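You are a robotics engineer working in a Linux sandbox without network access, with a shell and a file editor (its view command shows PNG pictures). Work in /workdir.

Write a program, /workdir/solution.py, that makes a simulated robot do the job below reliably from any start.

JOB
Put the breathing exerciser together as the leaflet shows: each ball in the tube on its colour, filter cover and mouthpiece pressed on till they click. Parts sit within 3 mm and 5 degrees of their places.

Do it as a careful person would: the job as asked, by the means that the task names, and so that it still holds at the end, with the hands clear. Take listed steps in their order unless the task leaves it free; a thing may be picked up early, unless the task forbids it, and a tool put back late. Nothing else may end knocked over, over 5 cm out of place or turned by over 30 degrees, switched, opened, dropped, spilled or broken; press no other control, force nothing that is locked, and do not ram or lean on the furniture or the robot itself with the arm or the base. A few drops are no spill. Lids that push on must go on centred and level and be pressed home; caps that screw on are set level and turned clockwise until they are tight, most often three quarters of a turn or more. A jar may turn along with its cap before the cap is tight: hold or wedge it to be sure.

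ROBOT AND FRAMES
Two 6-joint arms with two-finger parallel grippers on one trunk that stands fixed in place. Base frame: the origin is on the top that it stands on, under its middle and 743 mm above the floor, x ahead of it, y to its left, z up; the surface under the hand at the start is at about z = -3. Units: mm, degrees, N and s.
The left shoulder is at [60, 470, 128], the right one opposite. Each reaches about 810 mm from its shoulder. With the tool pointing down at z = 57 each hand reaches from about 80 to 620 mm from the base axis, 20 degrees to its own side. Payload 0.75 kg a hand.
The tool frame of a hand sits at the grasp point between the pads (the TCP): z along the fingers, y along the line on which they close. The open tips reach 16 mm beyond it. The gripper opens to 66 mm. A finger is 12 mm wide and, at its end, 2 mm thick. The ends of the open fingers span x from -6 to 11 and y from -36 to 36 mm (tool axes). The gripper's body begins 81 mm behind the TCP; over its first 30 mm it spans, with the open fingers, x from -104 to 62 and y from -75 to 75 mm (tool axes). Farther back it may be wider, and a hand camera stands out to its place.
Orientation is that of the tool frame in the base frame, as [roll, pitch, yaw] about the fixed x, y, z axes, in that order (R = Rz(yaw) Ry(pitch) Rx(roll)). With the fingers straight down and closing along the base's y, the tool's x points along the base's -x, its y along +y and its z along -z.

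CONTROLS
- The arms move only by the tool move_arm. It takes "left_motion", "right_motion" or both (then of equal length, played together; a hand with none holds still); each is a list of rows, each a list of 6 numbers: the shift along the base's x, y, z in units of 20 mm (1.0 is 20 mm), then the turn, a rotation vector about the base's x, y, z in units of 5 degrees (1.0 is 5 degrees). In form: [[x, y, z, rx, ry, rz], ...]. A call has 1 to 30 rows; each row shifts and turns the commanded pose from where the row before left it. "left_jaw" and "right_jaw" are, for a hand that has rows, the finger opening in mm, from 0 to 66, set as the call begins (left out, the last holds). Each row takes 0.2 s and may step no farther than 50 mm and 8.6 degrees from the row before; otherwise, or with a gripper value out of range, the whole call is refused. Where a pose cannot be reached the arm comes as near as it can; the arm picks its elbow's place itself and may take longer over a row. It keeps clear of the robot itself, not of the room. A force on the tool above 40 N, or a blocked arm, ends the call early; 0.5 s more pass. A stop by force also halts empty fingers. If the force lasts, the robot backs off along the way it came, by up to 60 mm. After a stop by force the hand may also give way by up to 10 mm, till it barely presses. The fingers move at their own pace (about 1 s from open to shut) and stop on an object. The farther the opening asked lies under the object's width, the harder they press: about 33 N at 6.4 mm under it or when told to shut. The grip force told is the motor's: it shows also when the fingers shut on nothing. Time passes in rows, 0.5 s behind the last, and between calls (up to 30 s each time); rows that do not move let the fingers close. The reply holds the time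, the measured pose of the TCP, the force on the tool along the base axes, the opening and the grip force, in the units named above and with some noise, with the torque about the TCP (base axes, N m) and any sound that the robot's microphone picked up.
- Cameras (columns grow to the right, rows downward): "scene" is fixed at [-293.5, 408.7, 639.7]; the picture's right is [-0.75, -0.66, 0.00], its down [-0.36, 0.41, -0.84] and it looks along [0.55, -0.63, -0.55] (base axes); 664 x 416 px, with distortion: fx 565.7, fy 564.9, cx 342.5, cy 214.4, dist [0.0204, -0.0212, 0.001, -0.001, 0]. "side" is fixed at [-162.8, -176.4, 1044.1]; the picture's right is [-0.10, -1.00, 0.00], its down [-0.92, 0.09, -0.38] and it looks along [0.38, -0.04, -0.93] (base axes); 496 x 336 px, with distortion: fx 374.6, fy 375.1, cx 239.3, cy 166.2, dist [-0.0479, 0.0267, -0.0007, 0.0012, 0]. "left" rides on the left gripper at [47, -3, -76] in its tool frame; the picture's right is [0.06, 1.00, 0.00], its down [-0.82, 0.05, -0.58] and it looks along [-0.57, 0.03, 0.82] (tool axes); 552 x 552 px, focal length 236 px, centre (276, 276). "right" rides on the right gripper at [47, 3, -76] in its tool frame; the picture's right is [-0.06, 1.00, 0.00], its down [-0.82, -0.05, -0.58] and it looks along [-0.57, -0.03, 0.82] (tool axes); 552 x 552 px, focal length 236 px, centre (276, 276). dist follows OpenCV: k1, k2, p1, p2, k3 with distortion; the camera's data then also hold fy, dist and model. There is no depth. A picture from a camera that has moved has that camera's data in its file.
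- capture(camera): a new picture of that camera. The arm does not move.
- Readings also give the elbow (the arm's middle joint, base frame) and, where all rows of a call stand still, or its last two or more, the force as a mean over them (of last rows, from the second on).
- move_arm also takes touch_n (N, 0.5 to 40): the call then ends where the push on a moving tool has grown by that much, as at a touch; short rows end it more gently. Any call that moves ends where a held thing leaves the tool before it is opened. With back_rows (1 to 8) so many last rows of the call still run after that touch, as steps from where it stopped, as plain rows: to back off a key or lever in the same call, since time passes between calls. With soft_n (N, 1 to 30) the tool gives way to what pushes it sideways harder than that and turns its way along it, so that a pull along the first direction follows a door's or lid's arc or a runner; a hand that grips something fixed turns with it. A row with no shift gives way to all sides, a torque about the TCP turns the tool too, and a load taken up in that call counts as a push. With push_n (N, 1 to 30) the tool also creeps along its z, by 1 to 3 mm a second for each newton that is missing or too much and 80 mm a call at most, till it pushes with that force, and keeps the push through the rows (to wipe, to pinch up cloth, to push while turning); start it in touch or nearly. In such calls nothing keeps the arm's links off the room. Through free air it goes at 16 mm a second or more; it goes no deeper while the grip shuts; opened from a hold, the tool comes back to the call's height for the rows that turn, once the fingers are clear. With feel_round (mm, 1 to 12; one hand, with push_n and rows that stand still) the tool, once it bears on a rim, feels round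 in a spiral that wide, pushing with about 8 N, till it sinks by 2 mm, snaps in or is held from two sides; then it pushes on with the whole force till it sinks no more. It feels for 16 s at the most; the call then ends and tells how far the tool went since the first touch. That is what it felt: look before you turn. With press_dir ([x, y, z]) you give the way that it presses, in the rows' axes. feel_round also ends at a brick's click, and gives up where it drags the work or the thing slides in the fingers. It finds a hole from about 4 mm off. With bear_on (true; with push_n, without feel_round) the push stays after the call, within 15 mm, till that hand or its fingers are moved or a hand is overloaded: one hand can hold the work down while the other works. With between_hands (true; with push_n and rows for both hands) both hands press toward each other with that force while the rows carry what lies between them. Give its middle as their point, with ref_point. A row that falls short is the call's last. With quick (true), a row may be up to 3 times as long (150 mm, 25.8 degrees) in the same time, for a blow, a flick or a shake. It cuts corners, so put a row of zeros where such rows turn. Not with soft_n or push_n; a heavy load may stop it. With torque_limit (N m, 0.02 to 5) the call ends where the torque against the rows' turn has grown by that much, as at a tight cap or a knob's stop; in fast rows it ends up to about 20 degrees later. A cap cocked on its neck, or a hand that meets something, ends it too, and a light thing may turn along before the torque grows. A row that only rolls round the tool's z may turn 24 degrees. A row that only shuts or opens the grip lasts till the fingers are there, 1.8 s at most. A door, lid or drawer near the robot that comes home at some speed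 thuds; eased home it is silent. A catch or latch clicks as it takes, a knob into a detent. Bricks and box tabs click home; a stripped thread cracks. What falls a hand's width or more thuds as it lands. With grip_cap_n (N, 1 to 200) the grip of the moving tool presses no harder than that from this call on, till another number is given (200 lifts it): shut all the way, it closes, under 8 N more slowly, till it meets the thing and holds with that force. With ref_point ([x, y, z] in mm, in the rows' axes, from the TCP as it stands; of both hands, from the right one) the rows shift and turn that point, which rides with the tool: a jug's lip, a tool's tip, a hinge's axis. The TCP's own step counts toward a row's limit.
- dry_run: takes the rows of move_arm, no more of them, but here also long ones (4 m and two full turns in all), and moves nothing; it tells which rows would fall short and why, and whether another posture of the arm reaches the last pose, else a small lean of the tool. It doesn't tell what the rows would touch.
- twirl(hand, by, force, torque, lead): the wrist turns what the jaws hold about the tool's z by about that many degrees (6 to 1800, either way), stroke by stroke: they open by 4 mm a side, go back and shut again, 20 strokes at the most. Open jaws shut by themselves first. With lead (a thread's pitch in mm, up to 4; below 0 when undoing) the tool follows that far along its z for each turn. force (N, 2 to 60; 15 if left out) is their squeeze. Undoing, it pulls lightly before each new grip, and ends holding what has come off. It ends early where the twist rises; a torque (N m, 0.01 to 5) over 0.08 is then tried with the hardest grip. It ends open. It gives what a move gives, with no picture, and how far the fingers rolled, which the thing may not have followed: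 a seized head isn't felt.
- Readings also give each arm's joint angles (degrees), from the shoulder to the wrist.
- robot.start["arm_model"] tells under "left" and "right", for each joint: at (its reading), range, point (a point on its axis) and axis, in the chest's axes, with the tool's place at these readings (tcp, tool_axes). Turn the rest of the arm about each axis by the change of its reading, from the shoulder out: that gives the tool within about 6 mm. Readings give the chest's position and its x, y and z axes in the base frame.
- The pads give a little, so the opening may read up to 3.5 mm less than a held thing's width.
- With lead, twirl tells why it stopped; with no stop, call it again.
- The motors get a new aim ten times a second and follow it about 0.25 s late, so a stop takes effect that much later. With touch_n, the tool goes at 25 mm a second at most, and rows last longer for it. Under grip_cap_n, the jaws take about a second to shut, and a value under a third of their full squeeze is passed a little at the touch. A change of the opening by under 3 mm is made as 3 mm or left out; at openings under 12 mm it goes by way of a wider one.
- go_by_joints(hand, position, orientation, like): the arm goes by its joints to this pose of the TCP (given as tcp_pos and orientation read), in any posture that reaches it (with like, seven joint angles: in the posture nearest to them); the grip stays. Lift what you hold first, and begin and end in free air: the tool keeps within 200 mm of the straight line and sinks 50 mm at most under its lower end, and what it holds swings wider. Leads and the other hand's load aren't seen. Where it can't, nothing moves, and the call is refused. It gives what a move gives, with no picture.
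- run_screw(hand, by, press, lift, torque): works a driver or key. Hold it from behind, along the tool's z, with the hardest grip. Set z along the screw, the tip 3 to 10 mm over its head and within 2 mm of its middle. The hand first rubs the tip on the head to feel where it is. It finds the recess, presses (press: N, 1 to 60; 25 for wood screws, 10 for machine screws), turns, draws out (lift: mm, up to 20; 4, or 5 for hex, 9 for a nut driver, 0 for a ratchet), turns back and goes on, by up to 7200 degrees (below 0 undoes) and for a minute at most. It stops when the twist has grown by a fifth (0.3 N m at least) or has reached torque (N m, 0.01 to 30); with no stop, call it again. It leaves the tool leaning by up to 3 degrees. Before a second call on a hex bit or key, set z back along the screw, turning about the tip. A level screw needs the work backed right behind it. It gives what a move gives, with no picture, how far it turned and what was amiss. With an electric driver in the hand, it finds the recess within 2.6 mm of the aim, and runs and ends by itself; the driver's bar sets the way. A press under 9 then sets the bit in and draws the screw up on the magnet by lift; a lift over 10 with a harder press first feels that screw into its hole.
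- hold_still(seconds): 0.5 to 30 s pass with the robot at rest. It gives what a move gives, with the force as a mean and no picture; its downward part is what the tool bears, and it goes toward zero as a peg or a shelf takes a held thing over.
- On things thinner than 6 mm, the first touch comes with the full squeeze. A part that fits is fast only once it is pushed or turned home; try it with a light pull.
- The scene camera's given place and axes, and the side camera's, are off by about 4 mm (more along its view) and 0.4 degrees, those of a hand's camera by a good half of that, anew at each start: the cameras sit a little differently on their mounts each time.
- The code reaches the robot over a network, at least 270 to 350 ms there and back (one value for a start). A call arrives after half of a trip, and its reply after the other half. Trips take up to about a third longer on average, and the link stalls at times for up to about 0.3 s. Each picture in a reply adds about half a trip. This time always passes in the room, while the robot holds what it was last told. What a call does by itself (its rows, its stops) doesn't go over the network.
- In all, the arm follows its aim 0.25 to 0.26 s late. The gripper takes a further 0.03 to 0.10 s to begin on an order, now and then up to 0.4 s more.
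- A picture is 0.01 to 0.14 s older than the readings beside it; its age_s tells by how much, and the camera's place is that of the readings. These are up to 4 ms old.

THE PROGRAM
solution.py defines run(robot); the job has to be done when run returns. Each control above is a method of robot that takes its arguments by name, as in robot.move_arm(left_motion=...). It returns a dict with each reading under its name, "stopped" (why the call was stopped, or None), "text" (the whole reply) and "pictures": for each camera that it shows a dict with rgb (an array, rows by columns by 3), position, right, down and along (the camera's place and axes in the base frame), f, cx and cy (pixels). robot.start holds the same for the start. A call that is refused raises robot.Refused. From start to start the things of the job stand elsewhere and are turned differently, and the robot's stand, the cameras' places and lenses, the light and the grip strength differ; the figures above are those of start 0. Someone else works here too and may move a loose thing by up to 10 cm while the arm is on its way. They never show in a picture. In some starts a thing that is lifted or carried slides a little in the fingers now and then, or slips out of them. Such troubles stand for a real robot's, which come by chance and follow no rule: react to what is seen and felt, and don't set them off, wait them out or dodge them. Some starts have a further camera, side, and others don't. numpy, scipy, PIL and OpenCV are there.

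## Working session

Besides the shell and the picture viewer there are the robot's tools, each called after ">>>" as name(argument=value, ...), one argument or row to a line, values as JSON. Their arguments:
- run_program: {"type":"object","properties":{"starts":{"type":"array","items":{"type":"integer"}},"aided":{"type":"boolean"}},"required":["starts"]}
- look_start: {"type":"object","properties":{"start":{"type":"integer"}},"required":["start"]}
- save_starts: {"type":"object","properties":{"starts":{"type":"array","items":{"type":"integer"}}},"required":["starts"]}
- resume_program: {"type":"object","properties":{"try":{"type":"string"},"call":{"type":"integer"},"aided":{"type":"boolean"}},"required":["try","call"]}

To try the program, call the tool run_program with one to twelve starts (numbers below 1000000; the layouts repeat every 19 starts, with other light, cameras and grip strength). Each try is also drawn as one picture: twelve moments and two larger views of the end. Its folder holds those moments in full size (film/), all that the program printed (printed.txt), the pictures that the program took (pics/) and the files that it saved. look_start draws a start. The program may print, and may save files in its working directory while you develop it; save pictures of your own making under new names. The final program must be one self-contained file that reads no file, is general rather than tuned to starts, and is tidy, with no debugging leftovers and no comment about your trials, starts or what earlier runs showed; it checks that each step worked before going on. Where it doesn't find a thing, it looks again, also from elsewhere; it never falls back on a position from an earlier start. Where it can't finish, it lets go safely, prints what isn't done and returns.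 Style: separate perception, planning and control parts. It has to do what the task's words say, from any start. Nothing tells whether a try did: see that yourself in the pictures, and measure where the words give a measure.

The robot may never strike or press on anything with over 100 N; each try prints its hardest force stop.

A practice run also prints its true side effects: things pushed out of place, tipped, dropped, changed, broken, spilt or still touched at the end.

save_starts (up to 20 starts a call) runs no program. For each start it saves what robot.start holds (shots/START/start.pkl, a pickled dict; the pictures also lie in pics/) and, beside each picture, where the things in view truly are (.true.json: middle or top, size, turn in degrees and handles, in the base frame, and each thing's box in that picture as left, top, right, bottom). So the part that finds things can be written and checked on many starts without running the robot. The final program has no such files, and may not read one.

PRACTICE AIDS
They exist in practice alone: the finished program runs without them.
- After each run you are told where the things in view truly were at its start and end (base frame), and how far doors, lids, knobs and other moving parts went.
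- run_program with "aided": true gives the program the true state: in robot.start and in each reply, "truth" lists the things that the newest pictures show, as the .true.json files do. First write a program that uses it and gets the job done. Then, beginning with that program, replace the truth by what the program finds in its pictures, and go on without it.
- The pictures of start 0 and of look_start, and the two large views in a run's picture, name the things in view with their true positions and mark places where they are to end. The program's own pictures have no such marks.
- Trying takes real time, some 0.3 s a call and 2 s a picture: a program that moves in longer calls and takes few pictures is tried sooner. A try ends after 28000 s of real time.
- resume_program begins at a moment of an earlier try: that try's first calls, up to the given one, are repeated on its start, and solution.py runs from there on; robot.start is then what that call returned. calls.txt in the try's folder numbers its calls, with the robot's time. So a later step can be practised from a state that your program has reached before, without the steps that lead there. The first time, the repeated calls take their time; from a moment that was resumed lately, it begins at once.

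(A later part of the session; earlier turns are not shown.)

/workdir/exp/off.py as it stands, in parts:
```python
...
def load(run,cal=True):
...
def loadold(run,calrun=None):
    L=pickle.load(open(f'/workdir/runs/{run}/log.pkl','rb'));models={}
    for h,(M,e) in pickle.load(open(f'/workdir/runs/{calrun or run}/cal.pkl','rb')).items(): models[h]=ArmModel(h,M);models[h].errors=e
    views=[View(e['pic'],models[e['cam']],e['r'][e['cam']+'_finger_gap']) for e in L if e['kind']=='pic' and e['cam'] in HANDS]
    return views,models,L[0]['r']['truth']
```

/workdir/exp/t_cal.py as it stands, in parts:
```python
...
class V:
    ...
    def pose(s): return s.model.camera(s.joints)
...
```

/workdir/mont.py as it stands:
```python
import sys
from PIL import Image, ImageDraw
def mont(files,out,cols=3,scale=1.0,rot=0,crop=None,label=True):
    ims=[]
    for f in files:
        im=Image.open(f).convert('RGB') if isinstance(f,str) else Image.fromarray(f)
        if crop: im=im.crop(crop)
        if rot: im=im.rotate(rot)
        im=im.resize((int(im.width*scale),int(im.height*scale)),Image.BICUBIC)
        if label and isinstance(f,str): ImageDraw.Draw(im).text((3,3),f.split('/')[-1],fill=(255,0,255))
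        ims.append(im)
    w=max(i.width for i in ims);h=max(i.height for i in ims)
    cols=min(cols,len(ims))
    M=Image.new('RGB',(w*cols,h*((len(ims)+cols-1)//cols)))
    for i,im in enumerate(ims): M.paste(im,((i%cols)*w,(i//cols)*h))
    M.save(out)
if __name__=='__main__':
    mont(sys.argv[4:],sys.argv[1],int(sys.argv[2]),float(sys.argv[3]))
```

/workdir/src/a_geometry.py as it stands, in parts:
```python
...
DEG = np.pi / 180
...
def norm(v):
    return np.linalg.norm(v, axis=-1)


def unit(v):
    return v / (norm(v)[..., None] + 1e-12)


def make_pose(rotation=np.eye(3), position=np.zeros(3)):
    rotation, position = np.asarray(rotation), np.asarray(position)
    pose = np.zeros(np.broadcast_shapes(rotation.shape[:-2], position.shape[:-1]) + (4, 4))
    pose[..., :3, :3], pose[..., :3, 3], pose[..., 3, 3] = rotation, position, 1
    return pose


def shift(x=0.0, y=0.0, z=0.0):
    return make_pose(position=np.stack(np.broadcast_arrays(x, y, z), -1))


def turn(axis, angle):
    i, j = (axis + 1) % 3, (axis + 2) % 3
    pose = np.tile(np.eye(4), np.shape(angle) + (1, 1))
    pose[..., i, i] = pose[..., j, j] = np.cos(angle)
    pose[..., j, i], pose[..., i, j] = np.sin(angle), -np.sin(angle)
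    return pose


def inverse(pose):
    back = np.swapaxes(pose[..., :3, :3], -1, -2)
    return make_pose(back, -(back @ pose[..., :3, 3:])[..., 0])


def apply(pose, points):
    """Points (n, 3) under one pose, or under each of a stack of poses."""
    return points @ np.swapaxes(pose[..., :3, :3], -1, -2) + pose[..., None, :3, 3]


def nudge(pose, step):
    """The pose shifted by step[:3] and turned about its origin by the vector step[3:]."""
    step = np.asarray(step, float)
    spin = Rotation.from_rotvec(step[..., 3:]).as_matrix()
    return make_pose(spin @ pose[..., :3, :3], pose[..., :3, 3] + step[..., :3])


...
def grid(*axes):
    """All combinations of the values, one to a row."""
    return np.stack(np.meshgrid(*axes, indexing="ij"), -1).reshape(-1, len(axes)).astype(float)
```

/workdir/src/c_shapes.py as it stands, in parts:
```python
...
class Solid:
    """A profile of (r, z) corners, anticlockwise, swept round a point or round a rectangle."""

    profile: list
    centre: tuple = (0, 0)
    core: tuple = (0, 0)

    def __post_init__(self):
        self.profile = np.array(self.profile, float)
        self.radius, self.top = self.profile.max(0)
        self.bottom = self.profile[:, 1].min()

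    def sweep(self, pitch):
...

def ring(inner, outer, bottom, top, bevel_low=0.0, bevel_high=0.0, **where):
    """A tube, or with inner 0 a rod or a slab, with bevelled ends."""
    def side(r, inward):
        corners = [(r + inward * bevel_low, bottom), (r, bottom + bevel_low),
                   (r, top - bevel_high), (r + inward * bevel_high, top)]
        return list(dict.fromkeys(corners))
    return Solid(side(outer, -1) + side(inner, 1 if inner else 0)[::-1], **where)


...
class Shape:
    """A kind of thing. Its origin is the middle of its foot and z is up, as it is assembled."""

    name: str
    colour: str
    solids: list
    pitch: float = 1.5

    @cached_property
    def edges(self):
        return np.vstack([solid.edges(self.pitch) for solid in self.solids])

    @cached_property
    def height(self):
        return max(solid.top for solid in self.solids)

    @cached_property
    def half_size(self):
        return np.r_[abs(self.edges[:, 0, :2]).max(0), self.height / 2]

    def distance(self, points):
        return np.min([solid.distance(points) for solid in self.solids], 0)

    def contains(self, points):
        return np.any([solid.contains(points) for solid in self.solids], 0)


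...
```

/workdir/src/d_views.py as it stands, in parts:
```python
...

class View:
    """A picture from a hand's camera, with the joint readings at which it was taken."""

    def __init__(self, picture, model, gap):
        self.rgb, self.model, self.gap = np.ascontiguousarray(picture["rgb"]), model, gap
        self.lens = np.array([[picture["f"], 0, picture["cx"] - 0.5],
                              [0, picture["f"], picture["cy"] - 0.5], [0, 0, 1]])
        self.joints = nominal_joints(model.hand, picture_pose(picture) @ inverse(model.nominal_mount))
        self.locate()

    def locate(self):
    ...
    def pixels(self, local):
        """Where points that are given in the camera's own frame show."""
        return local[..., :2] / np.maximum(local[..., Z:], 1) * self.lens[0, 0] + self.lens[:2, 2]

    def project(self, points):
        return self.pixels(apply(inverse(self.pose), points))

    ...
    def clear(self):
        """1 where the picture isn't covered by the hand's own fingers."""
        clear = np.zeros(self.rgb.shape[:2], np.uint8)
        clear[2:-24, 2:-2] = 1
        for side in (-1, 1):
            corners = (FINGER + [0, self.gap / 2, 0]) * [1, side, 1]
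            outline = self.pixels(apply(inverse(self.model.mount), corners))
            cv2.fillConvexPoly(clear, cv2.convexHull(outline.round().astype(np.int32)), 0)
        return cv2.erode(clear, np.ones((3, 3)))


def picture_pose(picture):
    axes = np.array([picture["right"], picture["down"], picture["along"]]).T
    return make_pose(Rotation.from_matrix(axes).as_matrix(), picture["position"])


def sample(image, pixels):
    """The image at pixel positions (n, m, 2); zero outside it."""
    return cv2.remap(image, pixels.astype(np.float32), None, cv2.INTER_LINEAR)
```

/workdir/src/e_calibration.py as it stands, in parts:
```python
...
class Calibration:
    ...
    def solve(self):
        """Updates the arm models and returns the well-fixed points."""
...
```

View /workdir/tmp/a.png

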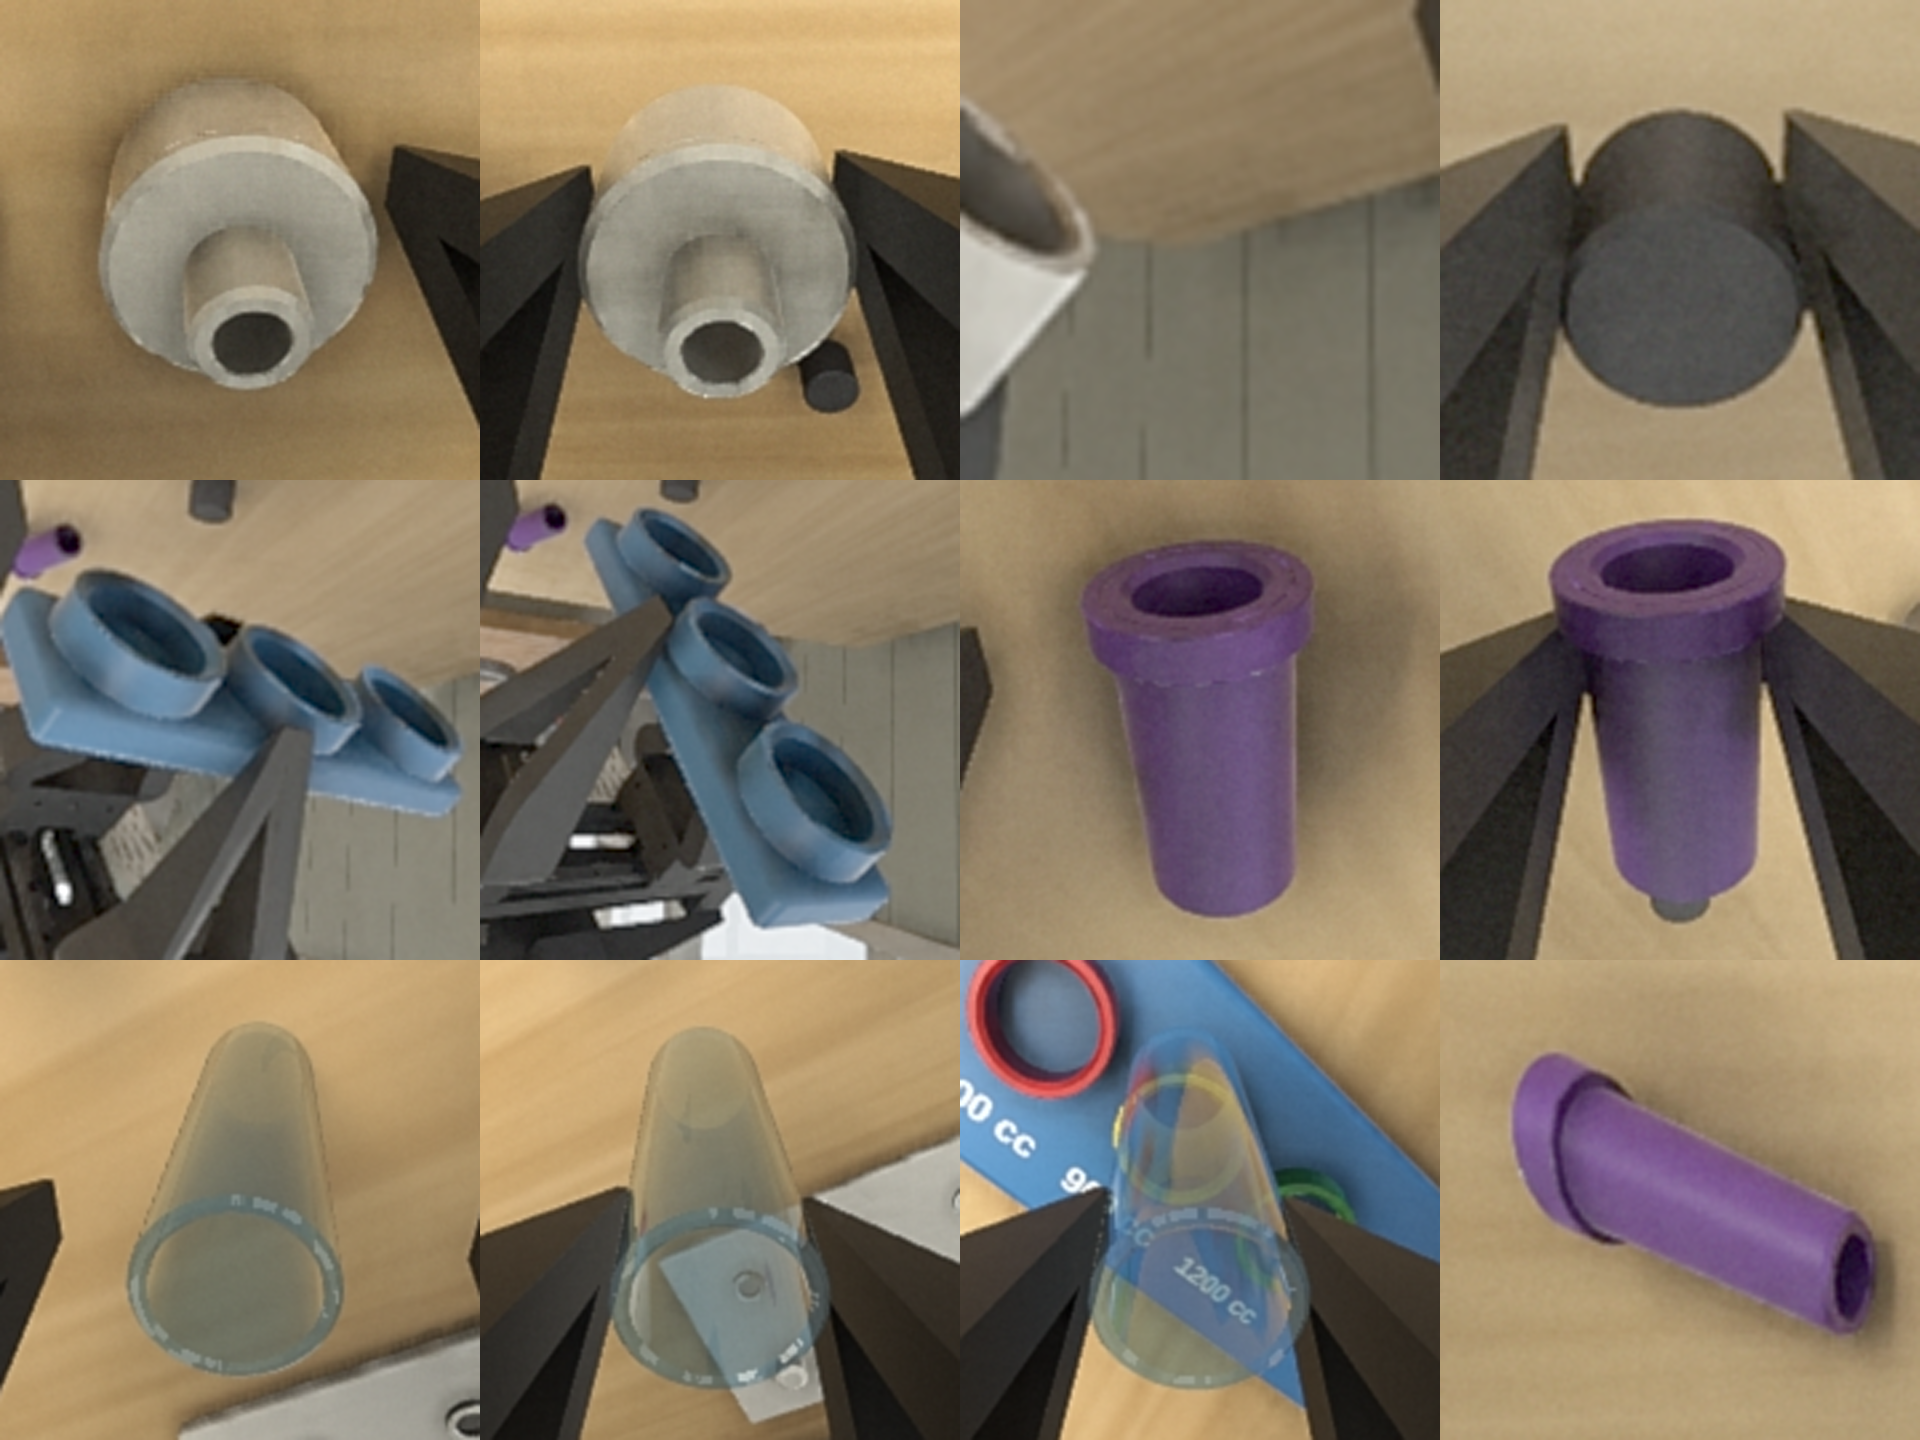

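```bash
cd /workdir && cat > exp/t_col.py <<'E'
exec(open('exp/off.py').read())
import collections
S=collections.defaultdict(list);ims=[]
for s in range(12):
    views,models,tr,pts=load(f'007_start{s}')
    z0=[t for t in tr if t['name']=='exerciser base'][0]['foot_top_z'][0]
    ims.append(views[19].rgb)
    for v in views:
        g=np.c_[grid(np.arange(100,500,20),np.arange(-450,400,20)),np.full(20*43,z0)]
        px=v.project(g)[None];ok=sample(v.clear,px)[0]>0
        if ok.sum()<20: continue
        tab=np.median(sample(v.rgb,px)[0][ok],0);S['table'].append(np.r_[tab,tab])
        for t in tr:
            c=np.array(t['centre'])
            if 'cover' in t['name']: c=c+[13,0,8]
            if 'base' in t['name']: a=t['yaw']*DEG;c=c+[46*np.cos(a),46*np.sin(a),0]
            if 'bridge' in t['name']: c=c+[0,0,11]
            px=v.project(c[None])[None]
            if sample(v.clear,px)[0,0]>0 and norm(c-v.pose[:3,3])<600: S[t['name']].append(np.r_[sample(cv2.blur(v.rgb,(3,3)),px)[0,0],tab])
for k,a in S.items():
    a=np.log(np.array(a)+4.);p=[3,15,50,85,97]
    print(f'{k:18s}',len(a),'r/g',np.percentile(a[:,0]-a[:,1],p),'b/g',np.percentile(a[:,2]-a[:,1],p),'v',np.percentile(a[:,1]-a[:,4],p))
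mont(ims,'tmp/a.png',4,0.8)
E
python exp/t_col.py
```

```text
table              264 r/g [0.13 0.15 0.18 0.21 0.24] b/g [-0.38 -0.34 -0.31 -0.26 -0.24] v [0. 0. 0. 0. 0.]
pot of basil       38 r/g [-1.01 -0.67 -0.51 -0.42 -0.33] b/g [-1.31 -1.02 -0.76 -0.56 -0.43] v [-1.74 -1.38 -0.95 -0.55 -0.27]
clear tube         334 r/g [-0.22 -0.16 -0.1  -0.03  0.09] b/g [-0.22 -0.12 -0.03  0.05  0.11] v [-0.51 -0.43 -0.33 -0.2  -0.06]
yellow ball        133 r/g [0.13 0.15 0.2  0.23 0.25] b/g [-1.5  -1.32 -1.17 -0.98 -0.76] v [-0.54 -0.24 -0.02  0.11  0.21]
filter             113 r/g [0.   0.03 0.06 0.12 0.17] b/g [-0.18 -0.11 -0.03  0.    0.04] v [-1.48 -1.35 -1.08 -0.85 -0.74]
drying board       123 r/g [-0.16 -0.01  0.02  0.06  0.07] b/g [-0.1  -0.08 -0.05 -0.01  0.07] v [-0.01  0.11  0.21  0.28  0.34]
green ball         118 r/g [-0.63 -0.59 -0.5  -0.21 -0.07] b/g [-0.73 -0.68 -0.59 -0.5  -0.39] v [-0.78 -0.59 -0.38 -0.19 -0.08]
exerciser base     129 r/g [-0.58 -0.5  -0.45 -0.4  -0.31] b/g [-0.25  0.24  0.29  0.33  0.36] v [-0.58 -0.45 -0.33 -0.25 -0.12]
red ball           107 r/g [0.35 0.81 1.03 1.17 1.23] b/g [-0.23 -0.19 -0.12 -0.02  0.01] v [-1.54 -1.3  -1.11 -0.78 -0.63]
mouthpiece         105 r/g [0.3  0.37 0.41 0.45 0.49] b/g [0.46 0.52 0.59 0.66 0.7 ] v [-1.15 -0.96 -0.79 -0.66 -0.54]
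exerciser leaflet  109 r/g [-0.15 -0.08  0.02  0.08  0.1 ] b/g [-0.17 -0.13 -0.07  0.02  0.06] v [-0.58 -0.42 -0.15  0.03  0.11]
top bridge         70 r/g [-0.51 -0.48 -0.43 -0.4  -0.31] b/g [0.24 0.26 0.29 0.32 0.35] v [-0.48 -0.39 -0.28 -0.17 -0.09]
filter cover       109 r/g [-0.    0.01  0.05  0.08  0.12] b/g [-0.16 -0.12 -0.09 -0.05 -0.03] v [-0.87 -0.28 -0.03  0.12  0.2 ]
```

View /workdir/tmp/a.png

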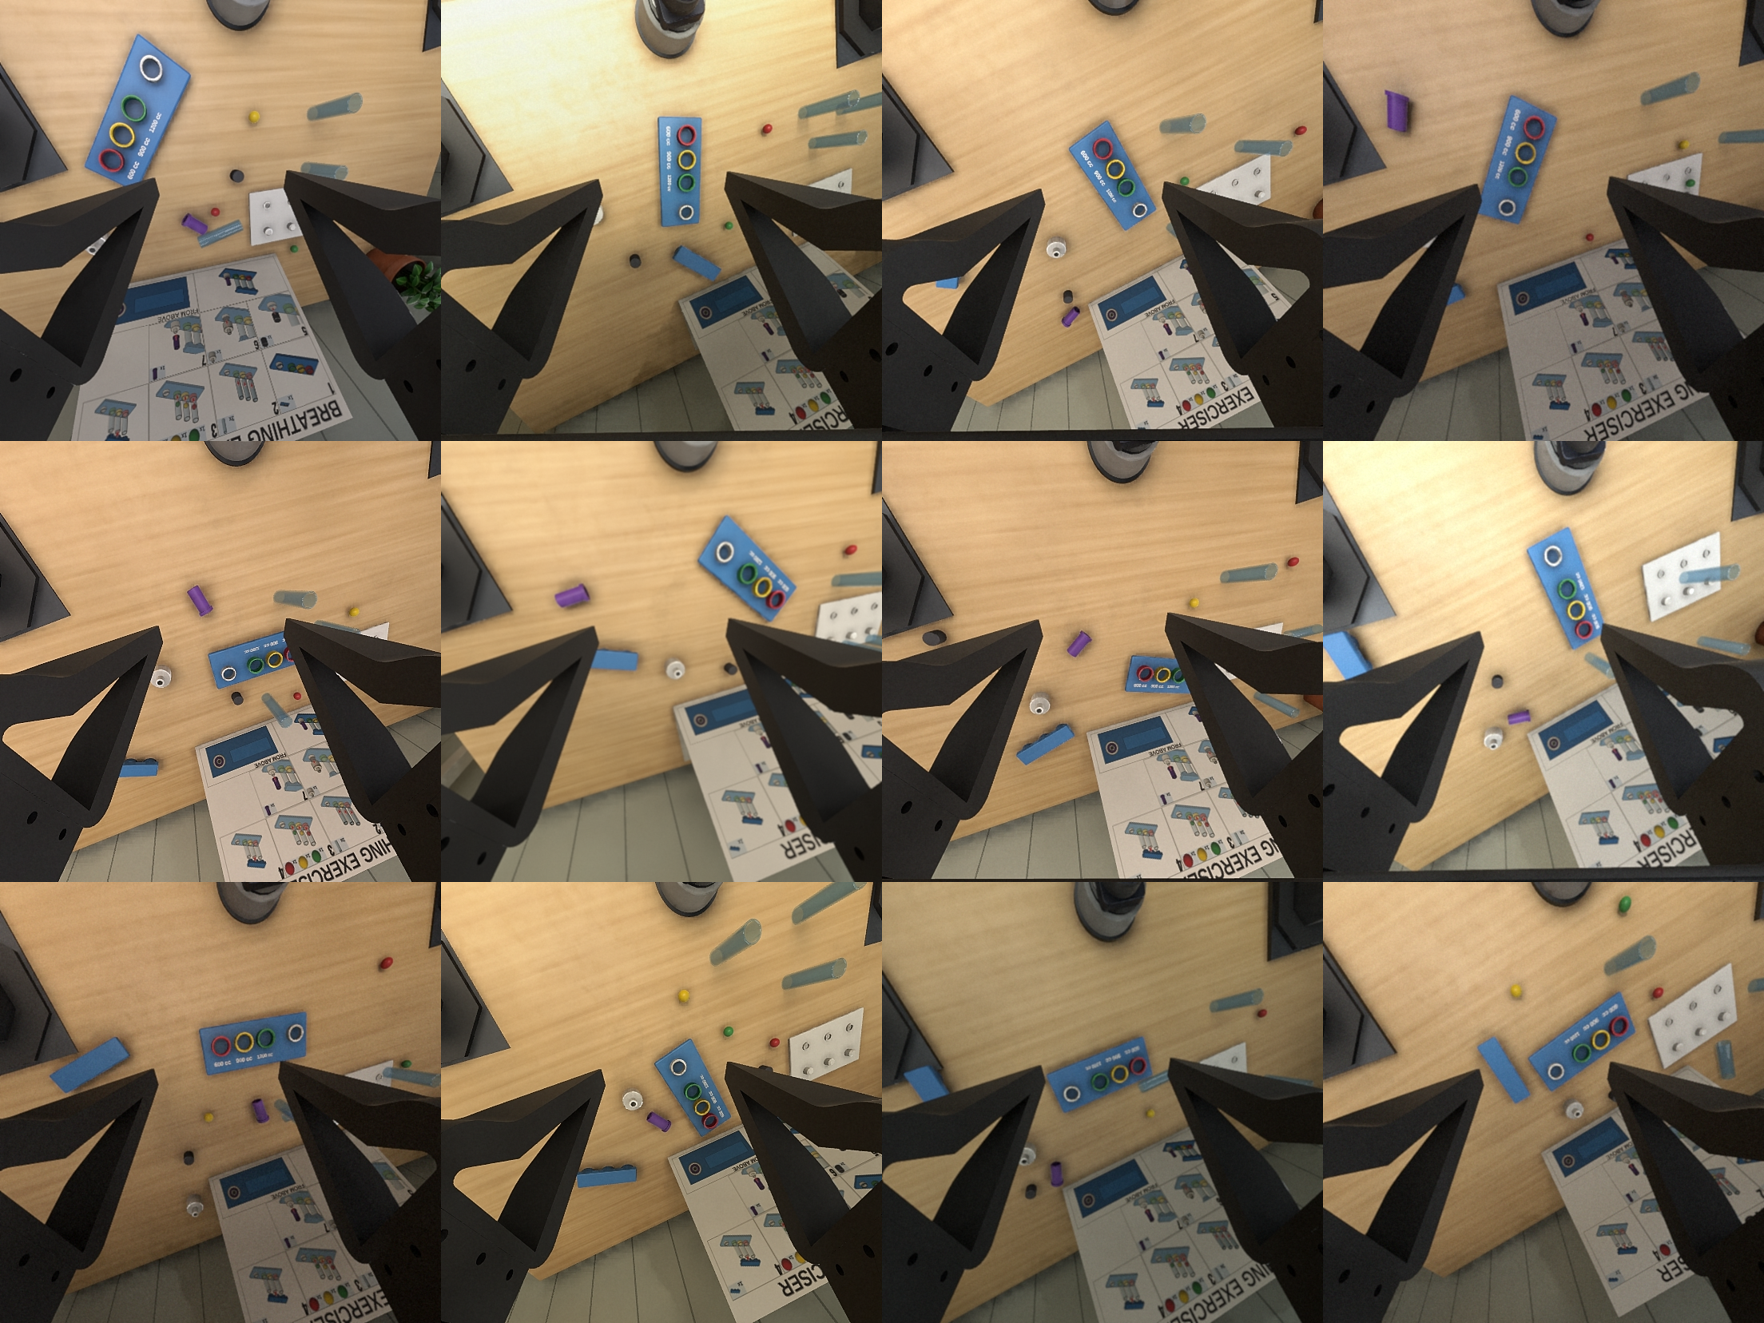

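```bash
cd /workdir && python - <<'E'
import re
p='src/c_shapes.py';s=open(p).read()
s=s.replace('''    profile: list
    centre''','''    colour: str
    profile: list
    centre''')
s=s[:s.index('def ring(')]+'''def ring(colour, inner, outer, bottom, top, bevels=(0, 0, 0, 0), **where):
    """A tube, or with inner 0 a rod or a slab. Bevels go anticlockwise from the outer foot."""
    a, b, c, d = bevels
    corners = [(outer - a, bottom), (outer, bottom + a), (outer, top - b), (outer - b, top),
               (inner + c, top), (inner, top - c), (inner, bottom + d), (inner + d, bottom)]
    return Solid(colour, list(dict.fromkeys(corners)), **where)


@dataclass(eq=False)
class Shape:
    """A kind of thing. Its origin is the middle of its foot and z is up, as it is assembled."""

    name: str
    solids: list
    pitch: float = 1.5

    @cached_property
    def edges(self):
        return np.vstack([solid.edges(self.pitch) for solid in self.solids])

    @cached_property
    def edge_colours(self):
        return [solid.colour for solid in self.solids for _ in solid.edges(self.pitch)]

    @cached_property
    def height(self):
        return max(solid.top for solid in self.solids)

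    @cached_property
    def half_size(self):
        return np.r_[abs(self.edges[:, 0, :2]).max(0), self.height / 2]

    def distance(self, points):
        return np.min([solid.distance(points) for solid in self.solids], 0)

    def contains(self, points):
        return np.any([solid.contains(points) for solid in self.solids], 0)


@dataclass(eq=False)
class Thing:
    shape: Shape
    pose: np.ndarray

    @property
    def middle(self):
        return self.pose[:3, 3] + self.pose[:3, Z] * self.shape.height / 2

    def distance(self, points):
        return self.shape.distance(apply(inverse(self.pose), points))


PLATE, RIM = 12.0, 26.0
TUBE_SOCKETS = {"red": (-74.0, 8.0), "yellow": (-30.0, 8.0), "green": (14.0, 8.0)}
FILTER_SOCKET = (76.0, 8.0)
COVER_SHOULDER = 30.0

BASE = Shape("base",
             [ring("blue", 0, 2, 0, PLATE, core=(108, 43))]
             + [ring(colour, 15, 18, PLATE, RIM, centre=at) for colour, at in TUBE_SOCKETS.items()]
             + [ring("white", 13, 16, PLATE, RIM, centre=FILTER_SOCKET)], pitch=2.5)
TUBE = Shape("tube", [ring("clear", 12, 14, 0, 100)], pitch=2.0)
BALLS = {colour: Shape(colour + " ball",
                       [Solid(colour, [(10 * np.sin(a).round(6), 10 - 10 * np.cos(a))
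                                       for a in np.linspace(0, np.pi, 17)])], pitch=2.0)
         for colour in TUBE_SOCKETS}
BRIDGE = Shape("bridge",
               [ring("blue", 0, 1.5, 12, 22, core=(64.5, 17.5))]
               + [ring("blue", 15, 18, 0, 12, centre=(x, 0)) for x in (-44, 0, 44)], pitch=2.0)
FILTER = Shape("filter", [ring("dark", 0, 12, 0, 24)])
COVER = Shape("cover", [ring("white", 4.5, 20, 0, COVER_SHOULDER, (0, 1.5, 0, 0)),
                        ring("white", 4.5, 7.5, COVER_SHOULDER, 44, (0, 1, 0, 0))])
MOUTHPIECE = Shape("mouthpiece", [ring("purple", 8, 14.5, 0, 6, (0, 0, 0, 2)),
                                  ring("purple", 8, 11.5, 6, 50)])


'''
open(p,'w').write(s)
p='src/d_views.py';s=open(p).read()
s=s.replace('''

class View:''','''# For each colour, the middle and spread of: log(red / green), log(blue / green) and
# log(green / the table's green).
COLOURS = {
    "wood": ((0.18, -0.31, -0.1), (0.06, 0.1, 0.35)),
    "clear": ((-0.1, -0.03, -0.3), (0.1, 0.11, 0.25)),
    "white": ((0.03, -0.07, 0.05), (0.04, 0.06, 0.28)),
    "dark": ((0.05, -0.05, -1.25), (0.09, 0.11, 0.3)),
    "blue": ((-0.45, 0.29, -0.4), (0.12, 0.09, 0.4)),
    "purple": ((0.41, 0.59, -0.9), (0.13, 0.2, 0.45)),
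    "red": ((1.05, -0.12, -1.0), (0.25, 0.12, 0.45)),
    "yellow": ((0.2, -1.17, -0.1), (0.1, 0.25, 0.4)),
    "green": ((-0.52, -0.58, -0.5), (0.2, 0.2, 0.5)),
    "clay": ((0.7, -0.55, -1.2), (0.12, 0.15, 0.4)),
}
LABEL = {colour: k + 1 for k, colour in enumerate(COLOURS)}


class View:''',1).replace('''-4)])

# For''','''-4)])
# For''')
s=s.replace('''        return cv2.erode(clear, np.ones((3, 3)))
''','''        return clear

    @cached_property
    def labels(self):
        """The label of each pixel's colour, judged against the table's; 0 on the fingers."""
        red, green, blue = cv2.split(np.log(cv2.GaussianBlur(self.rgb + np.float32(4), (0, 0), 0.6)))
        tones = np.array([red - green, blue - green, green])
        wood = (abs(tones[0] - 0.2) < 0.11) & (abs(tones[1] + 0.32) < 0.13) & (self.clear > 0)
        if wood.any():
            tones -= (np.median(tones[:, wood], 1) - [0.18, -0.31, 0])[:, None, None]
        misfit = [(((tones - middle[:, None, None]) / spread[:, None, None]) ** 2).sum(0)
                  + 2 * np.log(spread).sum() for middle, spread in np.float32([*COLOURS.values()])]
        return (np.argmin(misfit, 0) + 1).astype(np.uint8) * self.clear
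''')
s=s.replace('''def sample(image, pixels):
    """The image at pixel positions (n, m, 2); zero outside it."""
    return cv2.remap(image, pixels.astype(np.float32), None, cv2.INTER_LINEAR)''','''def sample(image, pixels, blend=cv2.INTER_LINEAR):
    """The image at pixel positions (n, m, 2); zero outside it."""
    return cv2.remap(image, pixels.astype(np.float32), None, blend)''')
open(p,'w').write(s)
E
cat >> exp/off.py <<'E'
PAL=np.array([(60,0,0),(200,170,120),(0,230,230),(255,255,255),(0,0,0),(0,60,255),(170,0,220),(255,0,0),(255,240,0),(0,170,0),(150,70,30)],np.uint8)
E
python - <<'E'
exec(open('/workdir/exp/off.py').read())
ims=[]
for s in range(12):
    views,models,tr,pts=load(f'007_start{s}');t=time.time();ims.append(PAL[views[19].labels]);print(time.time()-t)
mont(ims,'/workdir/tmp/a.png',4,0.8)
E
```

```text
0.048803091049194336
0.029027462005615234
0.02694392204284668
0.028126239776611328
0.027184247970581055
0.024782657623291016
0.024994850158691406
0.024637699127197266
0.023993730545043945
0.02559661865234375
0.024782657623291016
0.023941993713378906
```

View /workdir/tmp/a.png

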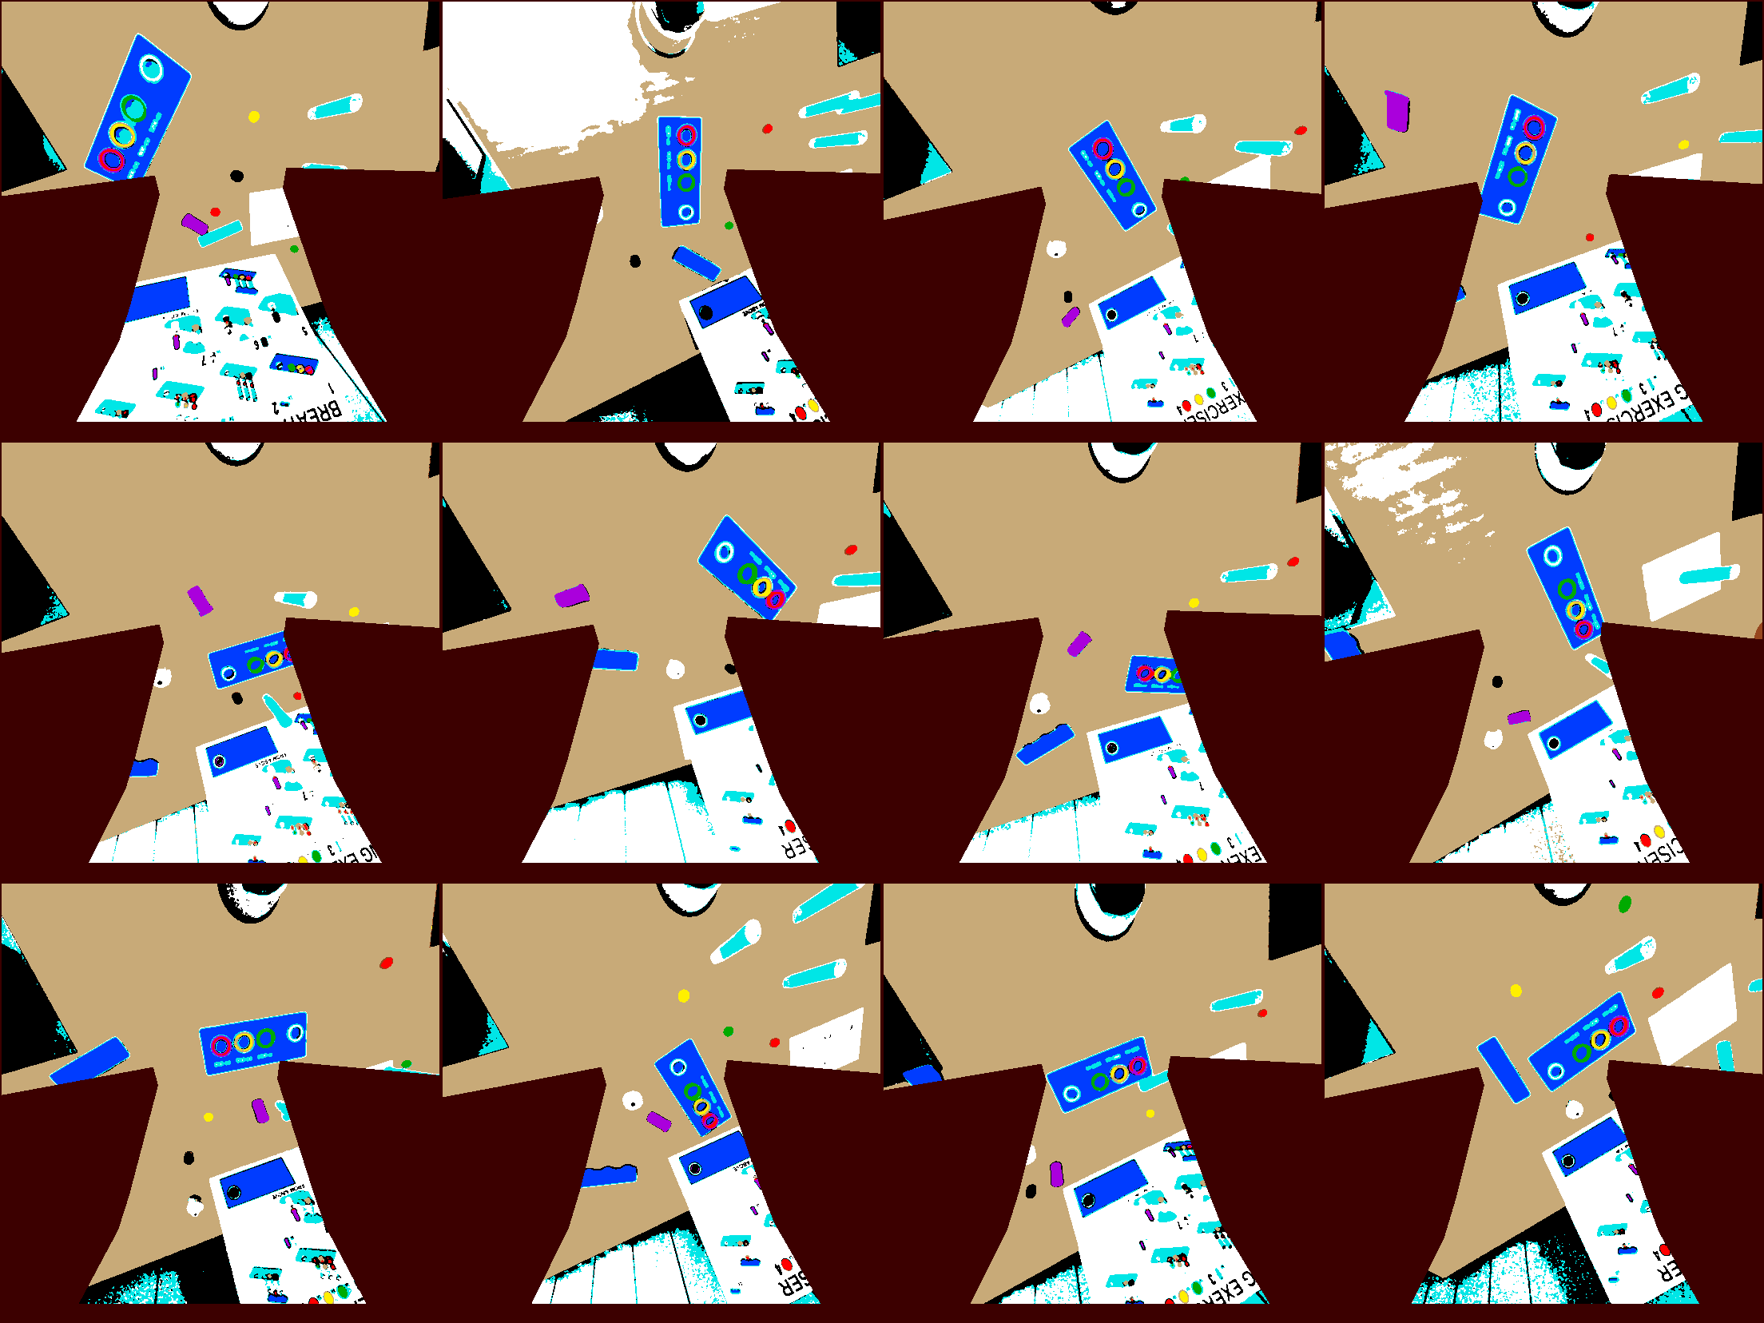

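```bash
cd /workdir && cat > src/f_fitting.py <<'E'
# ======================================================================================
# Perception: fitting shapes to the edges in pictures
# ======================================================================================

def unhidden(points, eye, others):
    """Which of the points none of the other things hides from the eye."""
    sight, free = unit(eye - points), np.ones(len(points), bool)
    for other in others:
        size = norm(other.shape.half_size)
        nearest = ((other.middle - points) * sight).sum(1)
        close = (norm(np.cross(other.middle - points, sight)) < size + 2) & (nearest > -size)
        if close.any():
            steps = np.maximum(nearest[close, None] + np.arange(-size, size, 4), 3)
            lines = points[close, None] + sight[close, None] * steps[..., None]
            free[close] &= other.distance(lines).min(1) > 0.7
    return free


def visible_edges(thing, view, others):
    """Edge points that show in a view, the way across each, and the label within outlines."""
    points, first, second = thing.shape.edges.transpose(1, 0, 2)
    sight = unit(apply(inverse(thing.pose), view.pose[None, :3, 3]) - points)
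    a, b = (first * sight).sum(1), (second * sight).sum(1)
    outline = a * b < 0
    keep = outline | (np.minimum(a, b) > 0.08) & ((first * second).sum(1) < 0.8)
    labels = np.array([LABEL[colour] for colour in thing.shape.edge_colours]) * outline
    across = unit(np.cross(np.cross(first, second), sight))
    across *= np.where((across * (first + second)).sum(1, keepdims=True) < 0, -1, 1)
    steps = np.arange(1, min(70, 2 * norm(thing.shape.half_size)), 1.5)[:, None]
    lines = (points + 0.15 * across)[keep, None] + sight[keep, None] * steps
    keep[keep] = ~thing.shape.contains(lines).any(1)
    points = apply(thing.pose, points)
    keep &= apply(inverse(view.pose), points)[:, Z] > 20
    keep[keep] = unhidden(points[keep], view.pose[:3, 3], others)
    return points[keep], across[keep] @ thing.pose[:3, :3].T, labels[keep]


def edge_candidates(thing, view, others, frame, reach):
    """Searches across each visible edge for changes of colour, up to reach mm either way.

    Returns their offsets in pixels and their likelihoods, and by how many pixels each edge
    moves as the thing shifts and turns in the given frame.
    """
    points, across, labels = visible_edges(thing, view, others)
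    if len(points) < 8:
        return None
    local, normals = apply(inverse(view.pose), points), across @ view.pose[:3, :2]
    scale = view.lens[0, 0] / local[:, Z] / norm(normals)
    pixels, normals = view.pixels(local), unit(normals)
    offsets = np.arange(-1, 1, 0.25 / (3.5 + reach * np.median(scale)))
    offsets = (np.arange(len(offsets)) - len(offsets) // 2) * 0.25
    lanes = pixels[:, None] + normals[:, None] * offsets[:, None]
    sideways = (normals[:, ::-1] * [1, -1])[:, None]
    profile = np.mean([sample(view.tones, lanes + k * sideways) for k in (-1, 0, 1)], 0)
    strength = norm(ndimage.gaussian_filter1d(profile, 2.5, axis=1, order=1, mode="nearest")) * 4
    shown = ndimage.minimum_filter1d(sample(view.clear, lanes), 13) > 0
    strength *= (strength == ndimage.maximum_filter1d(strength, 7)) & shown
    own = np.float32(sample(view.labels, lanes, cv2.INTER_NEAREST) == labels[:, None])
    drop = -ndimage.gaussian_filter1d(own * (labels > 0)[:, None], 8, order=1) * 20
    likelihood = strength ** 2 / (strength ** 2 + 0.03 ** 2) * (0.4 + 0.6 * np.clip(drop, -0.5, 1))
    best = np.argsort(-likelihood, 1)[:, :6]
    slopes = np.c_[across @ frame[:3, :3], np.cross(points - frame[:3, 3], across) @ frame[:3, :3]]
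    keep = shown[:, len(offsets) // 2]
    return (offsets[best][keep], np.take_along_axis(likelihood, best, 1)[keep],
            (slopes * scale[:, None])[keep])


def settle(offsets, likelihood, slopes, expected, spread, reach):
    """The step that best puts the edges on candidates, and the share of them that lie on one."""
    scale = norm(slopes[:, :3])[:, None]
    trial = np.minimum(spread, reach / 2 / (np.sqrt(((slopes / scale) ** 2).mean(0)) + 1e-9))
    steps = np.random.default_rng(0).normal(size=(1 + 3 * int(reach - 1), 6)) * trial * 0.7
    steps[0] = 0
    for width in np.geomspace(reach / 4, 0.15, 12):
        blur = np.hypot(0.45, width * scale)
        miss = offsets - (steps @ slopes.T)[..., None]
        odds = likelihood * np.exp(-0.5 * (miss / blur) ** 2) / 0.1
        weight = odds / (1 + odds.sum(2, keepdims=True)) / (2 * blur) ** 2
        normal = (slopes.T * weight.sum(2)[:, None]) @ slopes + np.diag(spread ** -2)
        pull = (weight * offsets).sum(2) @ slopes + expected / spread ** 2
        steps = np.linalg.solve(normal, pull[..., None])[..., 0]
    merit = np.log1p(odds.sum(2)).sum(1) / 4 - 0.5 * norm((steps - expected) / spread) ** 2
    return steps[merit.argmax()], np.mean(odds[merit.argmax()].sum(1) > 0.5)


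def fit(thing, views, spread, reach, others=(), frame=None):
    """Moves a thing onto its edges in the views. Returns it and the share of edges found.

    spread tells how far it may shift (mm) and turn (degrees) in the frame, which by default
    has the base frame's axes and lies in the thing's middle.
    """
    frame = make_pose(position=thing.middle) if frame is None else frame
    spread = np.array(spread) * np.repeat([1, DEG], 3)
    in_frame, moved, support = inverse(frame) @ thing.pose, np.zeros(6), 0.0
    for lane in (reach, max(reach / 3, 1.5), 1.0):
        pivot = frame @ shift(*moved[:3])
        found = [edge_candidates(thing, view, others, pivot, lane) for view in views]
        found = [np.vstack(part) for part in zip(*filter(None, found))]
        if not found or len(found[0]) < 12:
            return thing, 0.0
        step, support = settle(*found, -moved, spread, lane)
        moved += step
        thing = Thing(thing.shape, frame @ nudge(np.eye(4), moved) @ in_frame)
    return thing, support


E
python - <<'E'
p='/workdir/src/d_views.py';s=open(p).read()
a=s.index('    @cached_property\n    def labels');b=s.index('def picture_pose')
s=s[:a]+'''    @cached_property
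    def tones(self):
        red, green, blue = cv2.split(np.log(cv2.GaussianBlur(self.rgb + np.float32(4), (0, 0), 0.5)))
        return cv2.merge([red - green, blue - green, green])

    @cached_property
    def labels(self):
        """The label of each pixel's colour, judged against the table's; 0 on fingers and glare."""
        tones, table = self.tones.transpose(2, 0, 1).copy(), [*COLOURS["wood"][0][:2], 0]
        wood = (abs(tones[0] - table[0]) < 0.1) & (abs(tones[1] - table[1]) < 0.13) & (self.clear > 0)
        if wood.any():
            tones -= (np.median(tones[:, wood], 1) - table)[:, None, None]
        misfit = [(((tones - middle[:, None, None]) / spread[:, None, None]) ** 2).sum(0)
                  + 2 * np.log(spread).sum() for middle, spread in np.float32([*COLOURS.values()])]
        labels = (np.argmin(misfit, 0) + 1).astype(np.uint8) * self.clear
        return labels * ~((labels == LABEL["white"]) & (self.rgb[..., 0] > 243))


'''+s[b:]
open(p,'w').write(s)
E
cat >> exp/off.py <<'E'
def shape_of(n): return {'exerciser base':BASE,'clear tube':TUBE,'top bridge':BRIDGE,'filter':FILTER,'filter cover':COVER,'mouthpiece':MOUTHPIECE,**{c+' ball':BALLS[c] for c in BALLS},'drying board':globals().get('BOARD')}.get(n)
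def true_thing(t):
    sh=shape_of(t['name'])
    if sh is None: return None
    tilt=0 if 'ball' in t['name'] else t['tilt']
    return Thing(sh,shift(*t['centre'])@turn(Z,t['yaw']*DEG)@turn(Y,tilt*DEG)@shift(z=-sh.height/2))
def overlay(thing,view,others=(),size=480,pad=1.25,g=0.8,at=None,r=None):
    p,_,lab=visible_edges(thing,view,others)
    if len(p)<3: return np.zeros((size,size,3),np.uint8)
    px=view.project(p);c=(px.max(0)+px.min(0))/2 if at is None else view.project(at[None])[0];r=r or max(np.ptp(px,axis=0).max()/2*pad,12);k=size/2/r
    im=cv2.warpAffine((255*(view.rgb/255.)**g).astype(np.uint8),np.array([[k,0,size/2-k*c[0]],[0,k,size/2-k*c[1]]]),(size,size),flags=cv2.INTER_CUBIC)
    ok=sample(view.clear,px[None])[0]
    for q,l,o in zip((px-c)*k+size/2,lab,ok):
        if abs(q).max()<1e4: cv2.circle(im,tuple((q*8).astype(int)),8,((255,0,255) if l else (0,255,0)) if o else (255,0,0),-1,cv2.LINE_AA,3)
    return im
E
cat > exp/t_fit.py <<'E'
exec(open('/workdir/exp/off.py').read())
views,models,tr=loadold('004_start1','003_start1')
T={t['name']+str(int(t['centre'][1])):true_thing(t) for t in tr}
ims=[]
for n,idx in [('filter cover-257',[1,2,3,4]),('filter-223',[12,13,14,15]),('top bridge-92',[23,24,25,26]),('mouthpiece-362',[12,34,35,36,37]),('clear tube283',[59,60,61])]:
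    t0=time.time();th,sup=fit(T[n],[views[i] for i in idx],[5,5,2,1,1,5],5)
    print(n,th.middle,T[n].middle,th.pose[:3,2],sup,time.time()-t0)
    ims+=[overlay(th,views[i]) for i in ([idx[0]]+idx[-3:])]
mont(ims,'/workdir/tmp/a.png',4,0.85)
E
python exp/t_fit.py
```

```text
filter cover-257 [ 256.67 -252.25   19.78] [ 256. -257.   20.] [-0.  0.  1.] 0.6551724137931034 0.25299930572509766
filter-223 [ 393.26 -220.31    8.48] [ 390. -223.   10.] [0.01 0.02 1.  ] 0.4758454106280193 0.15575838088989258
top bridge-92 [467.13 -91.33   6.23] [466. -92.   9.] [-0.01  0.01  1.  ] 0.34396671289875175 0.2274010181427002
mouthpiece-362 [ 318.6  -357.66   10.93] [ 317. -362.   11.] [0.47 0.88 0.05] 0.7219078415521423 0.22578072547912598
clear tube283 [299.98 283.91  49.63] [306. 283.  48.] [ 0. -0.  1.] 0.5207667731629393 0.12913227081298828
```

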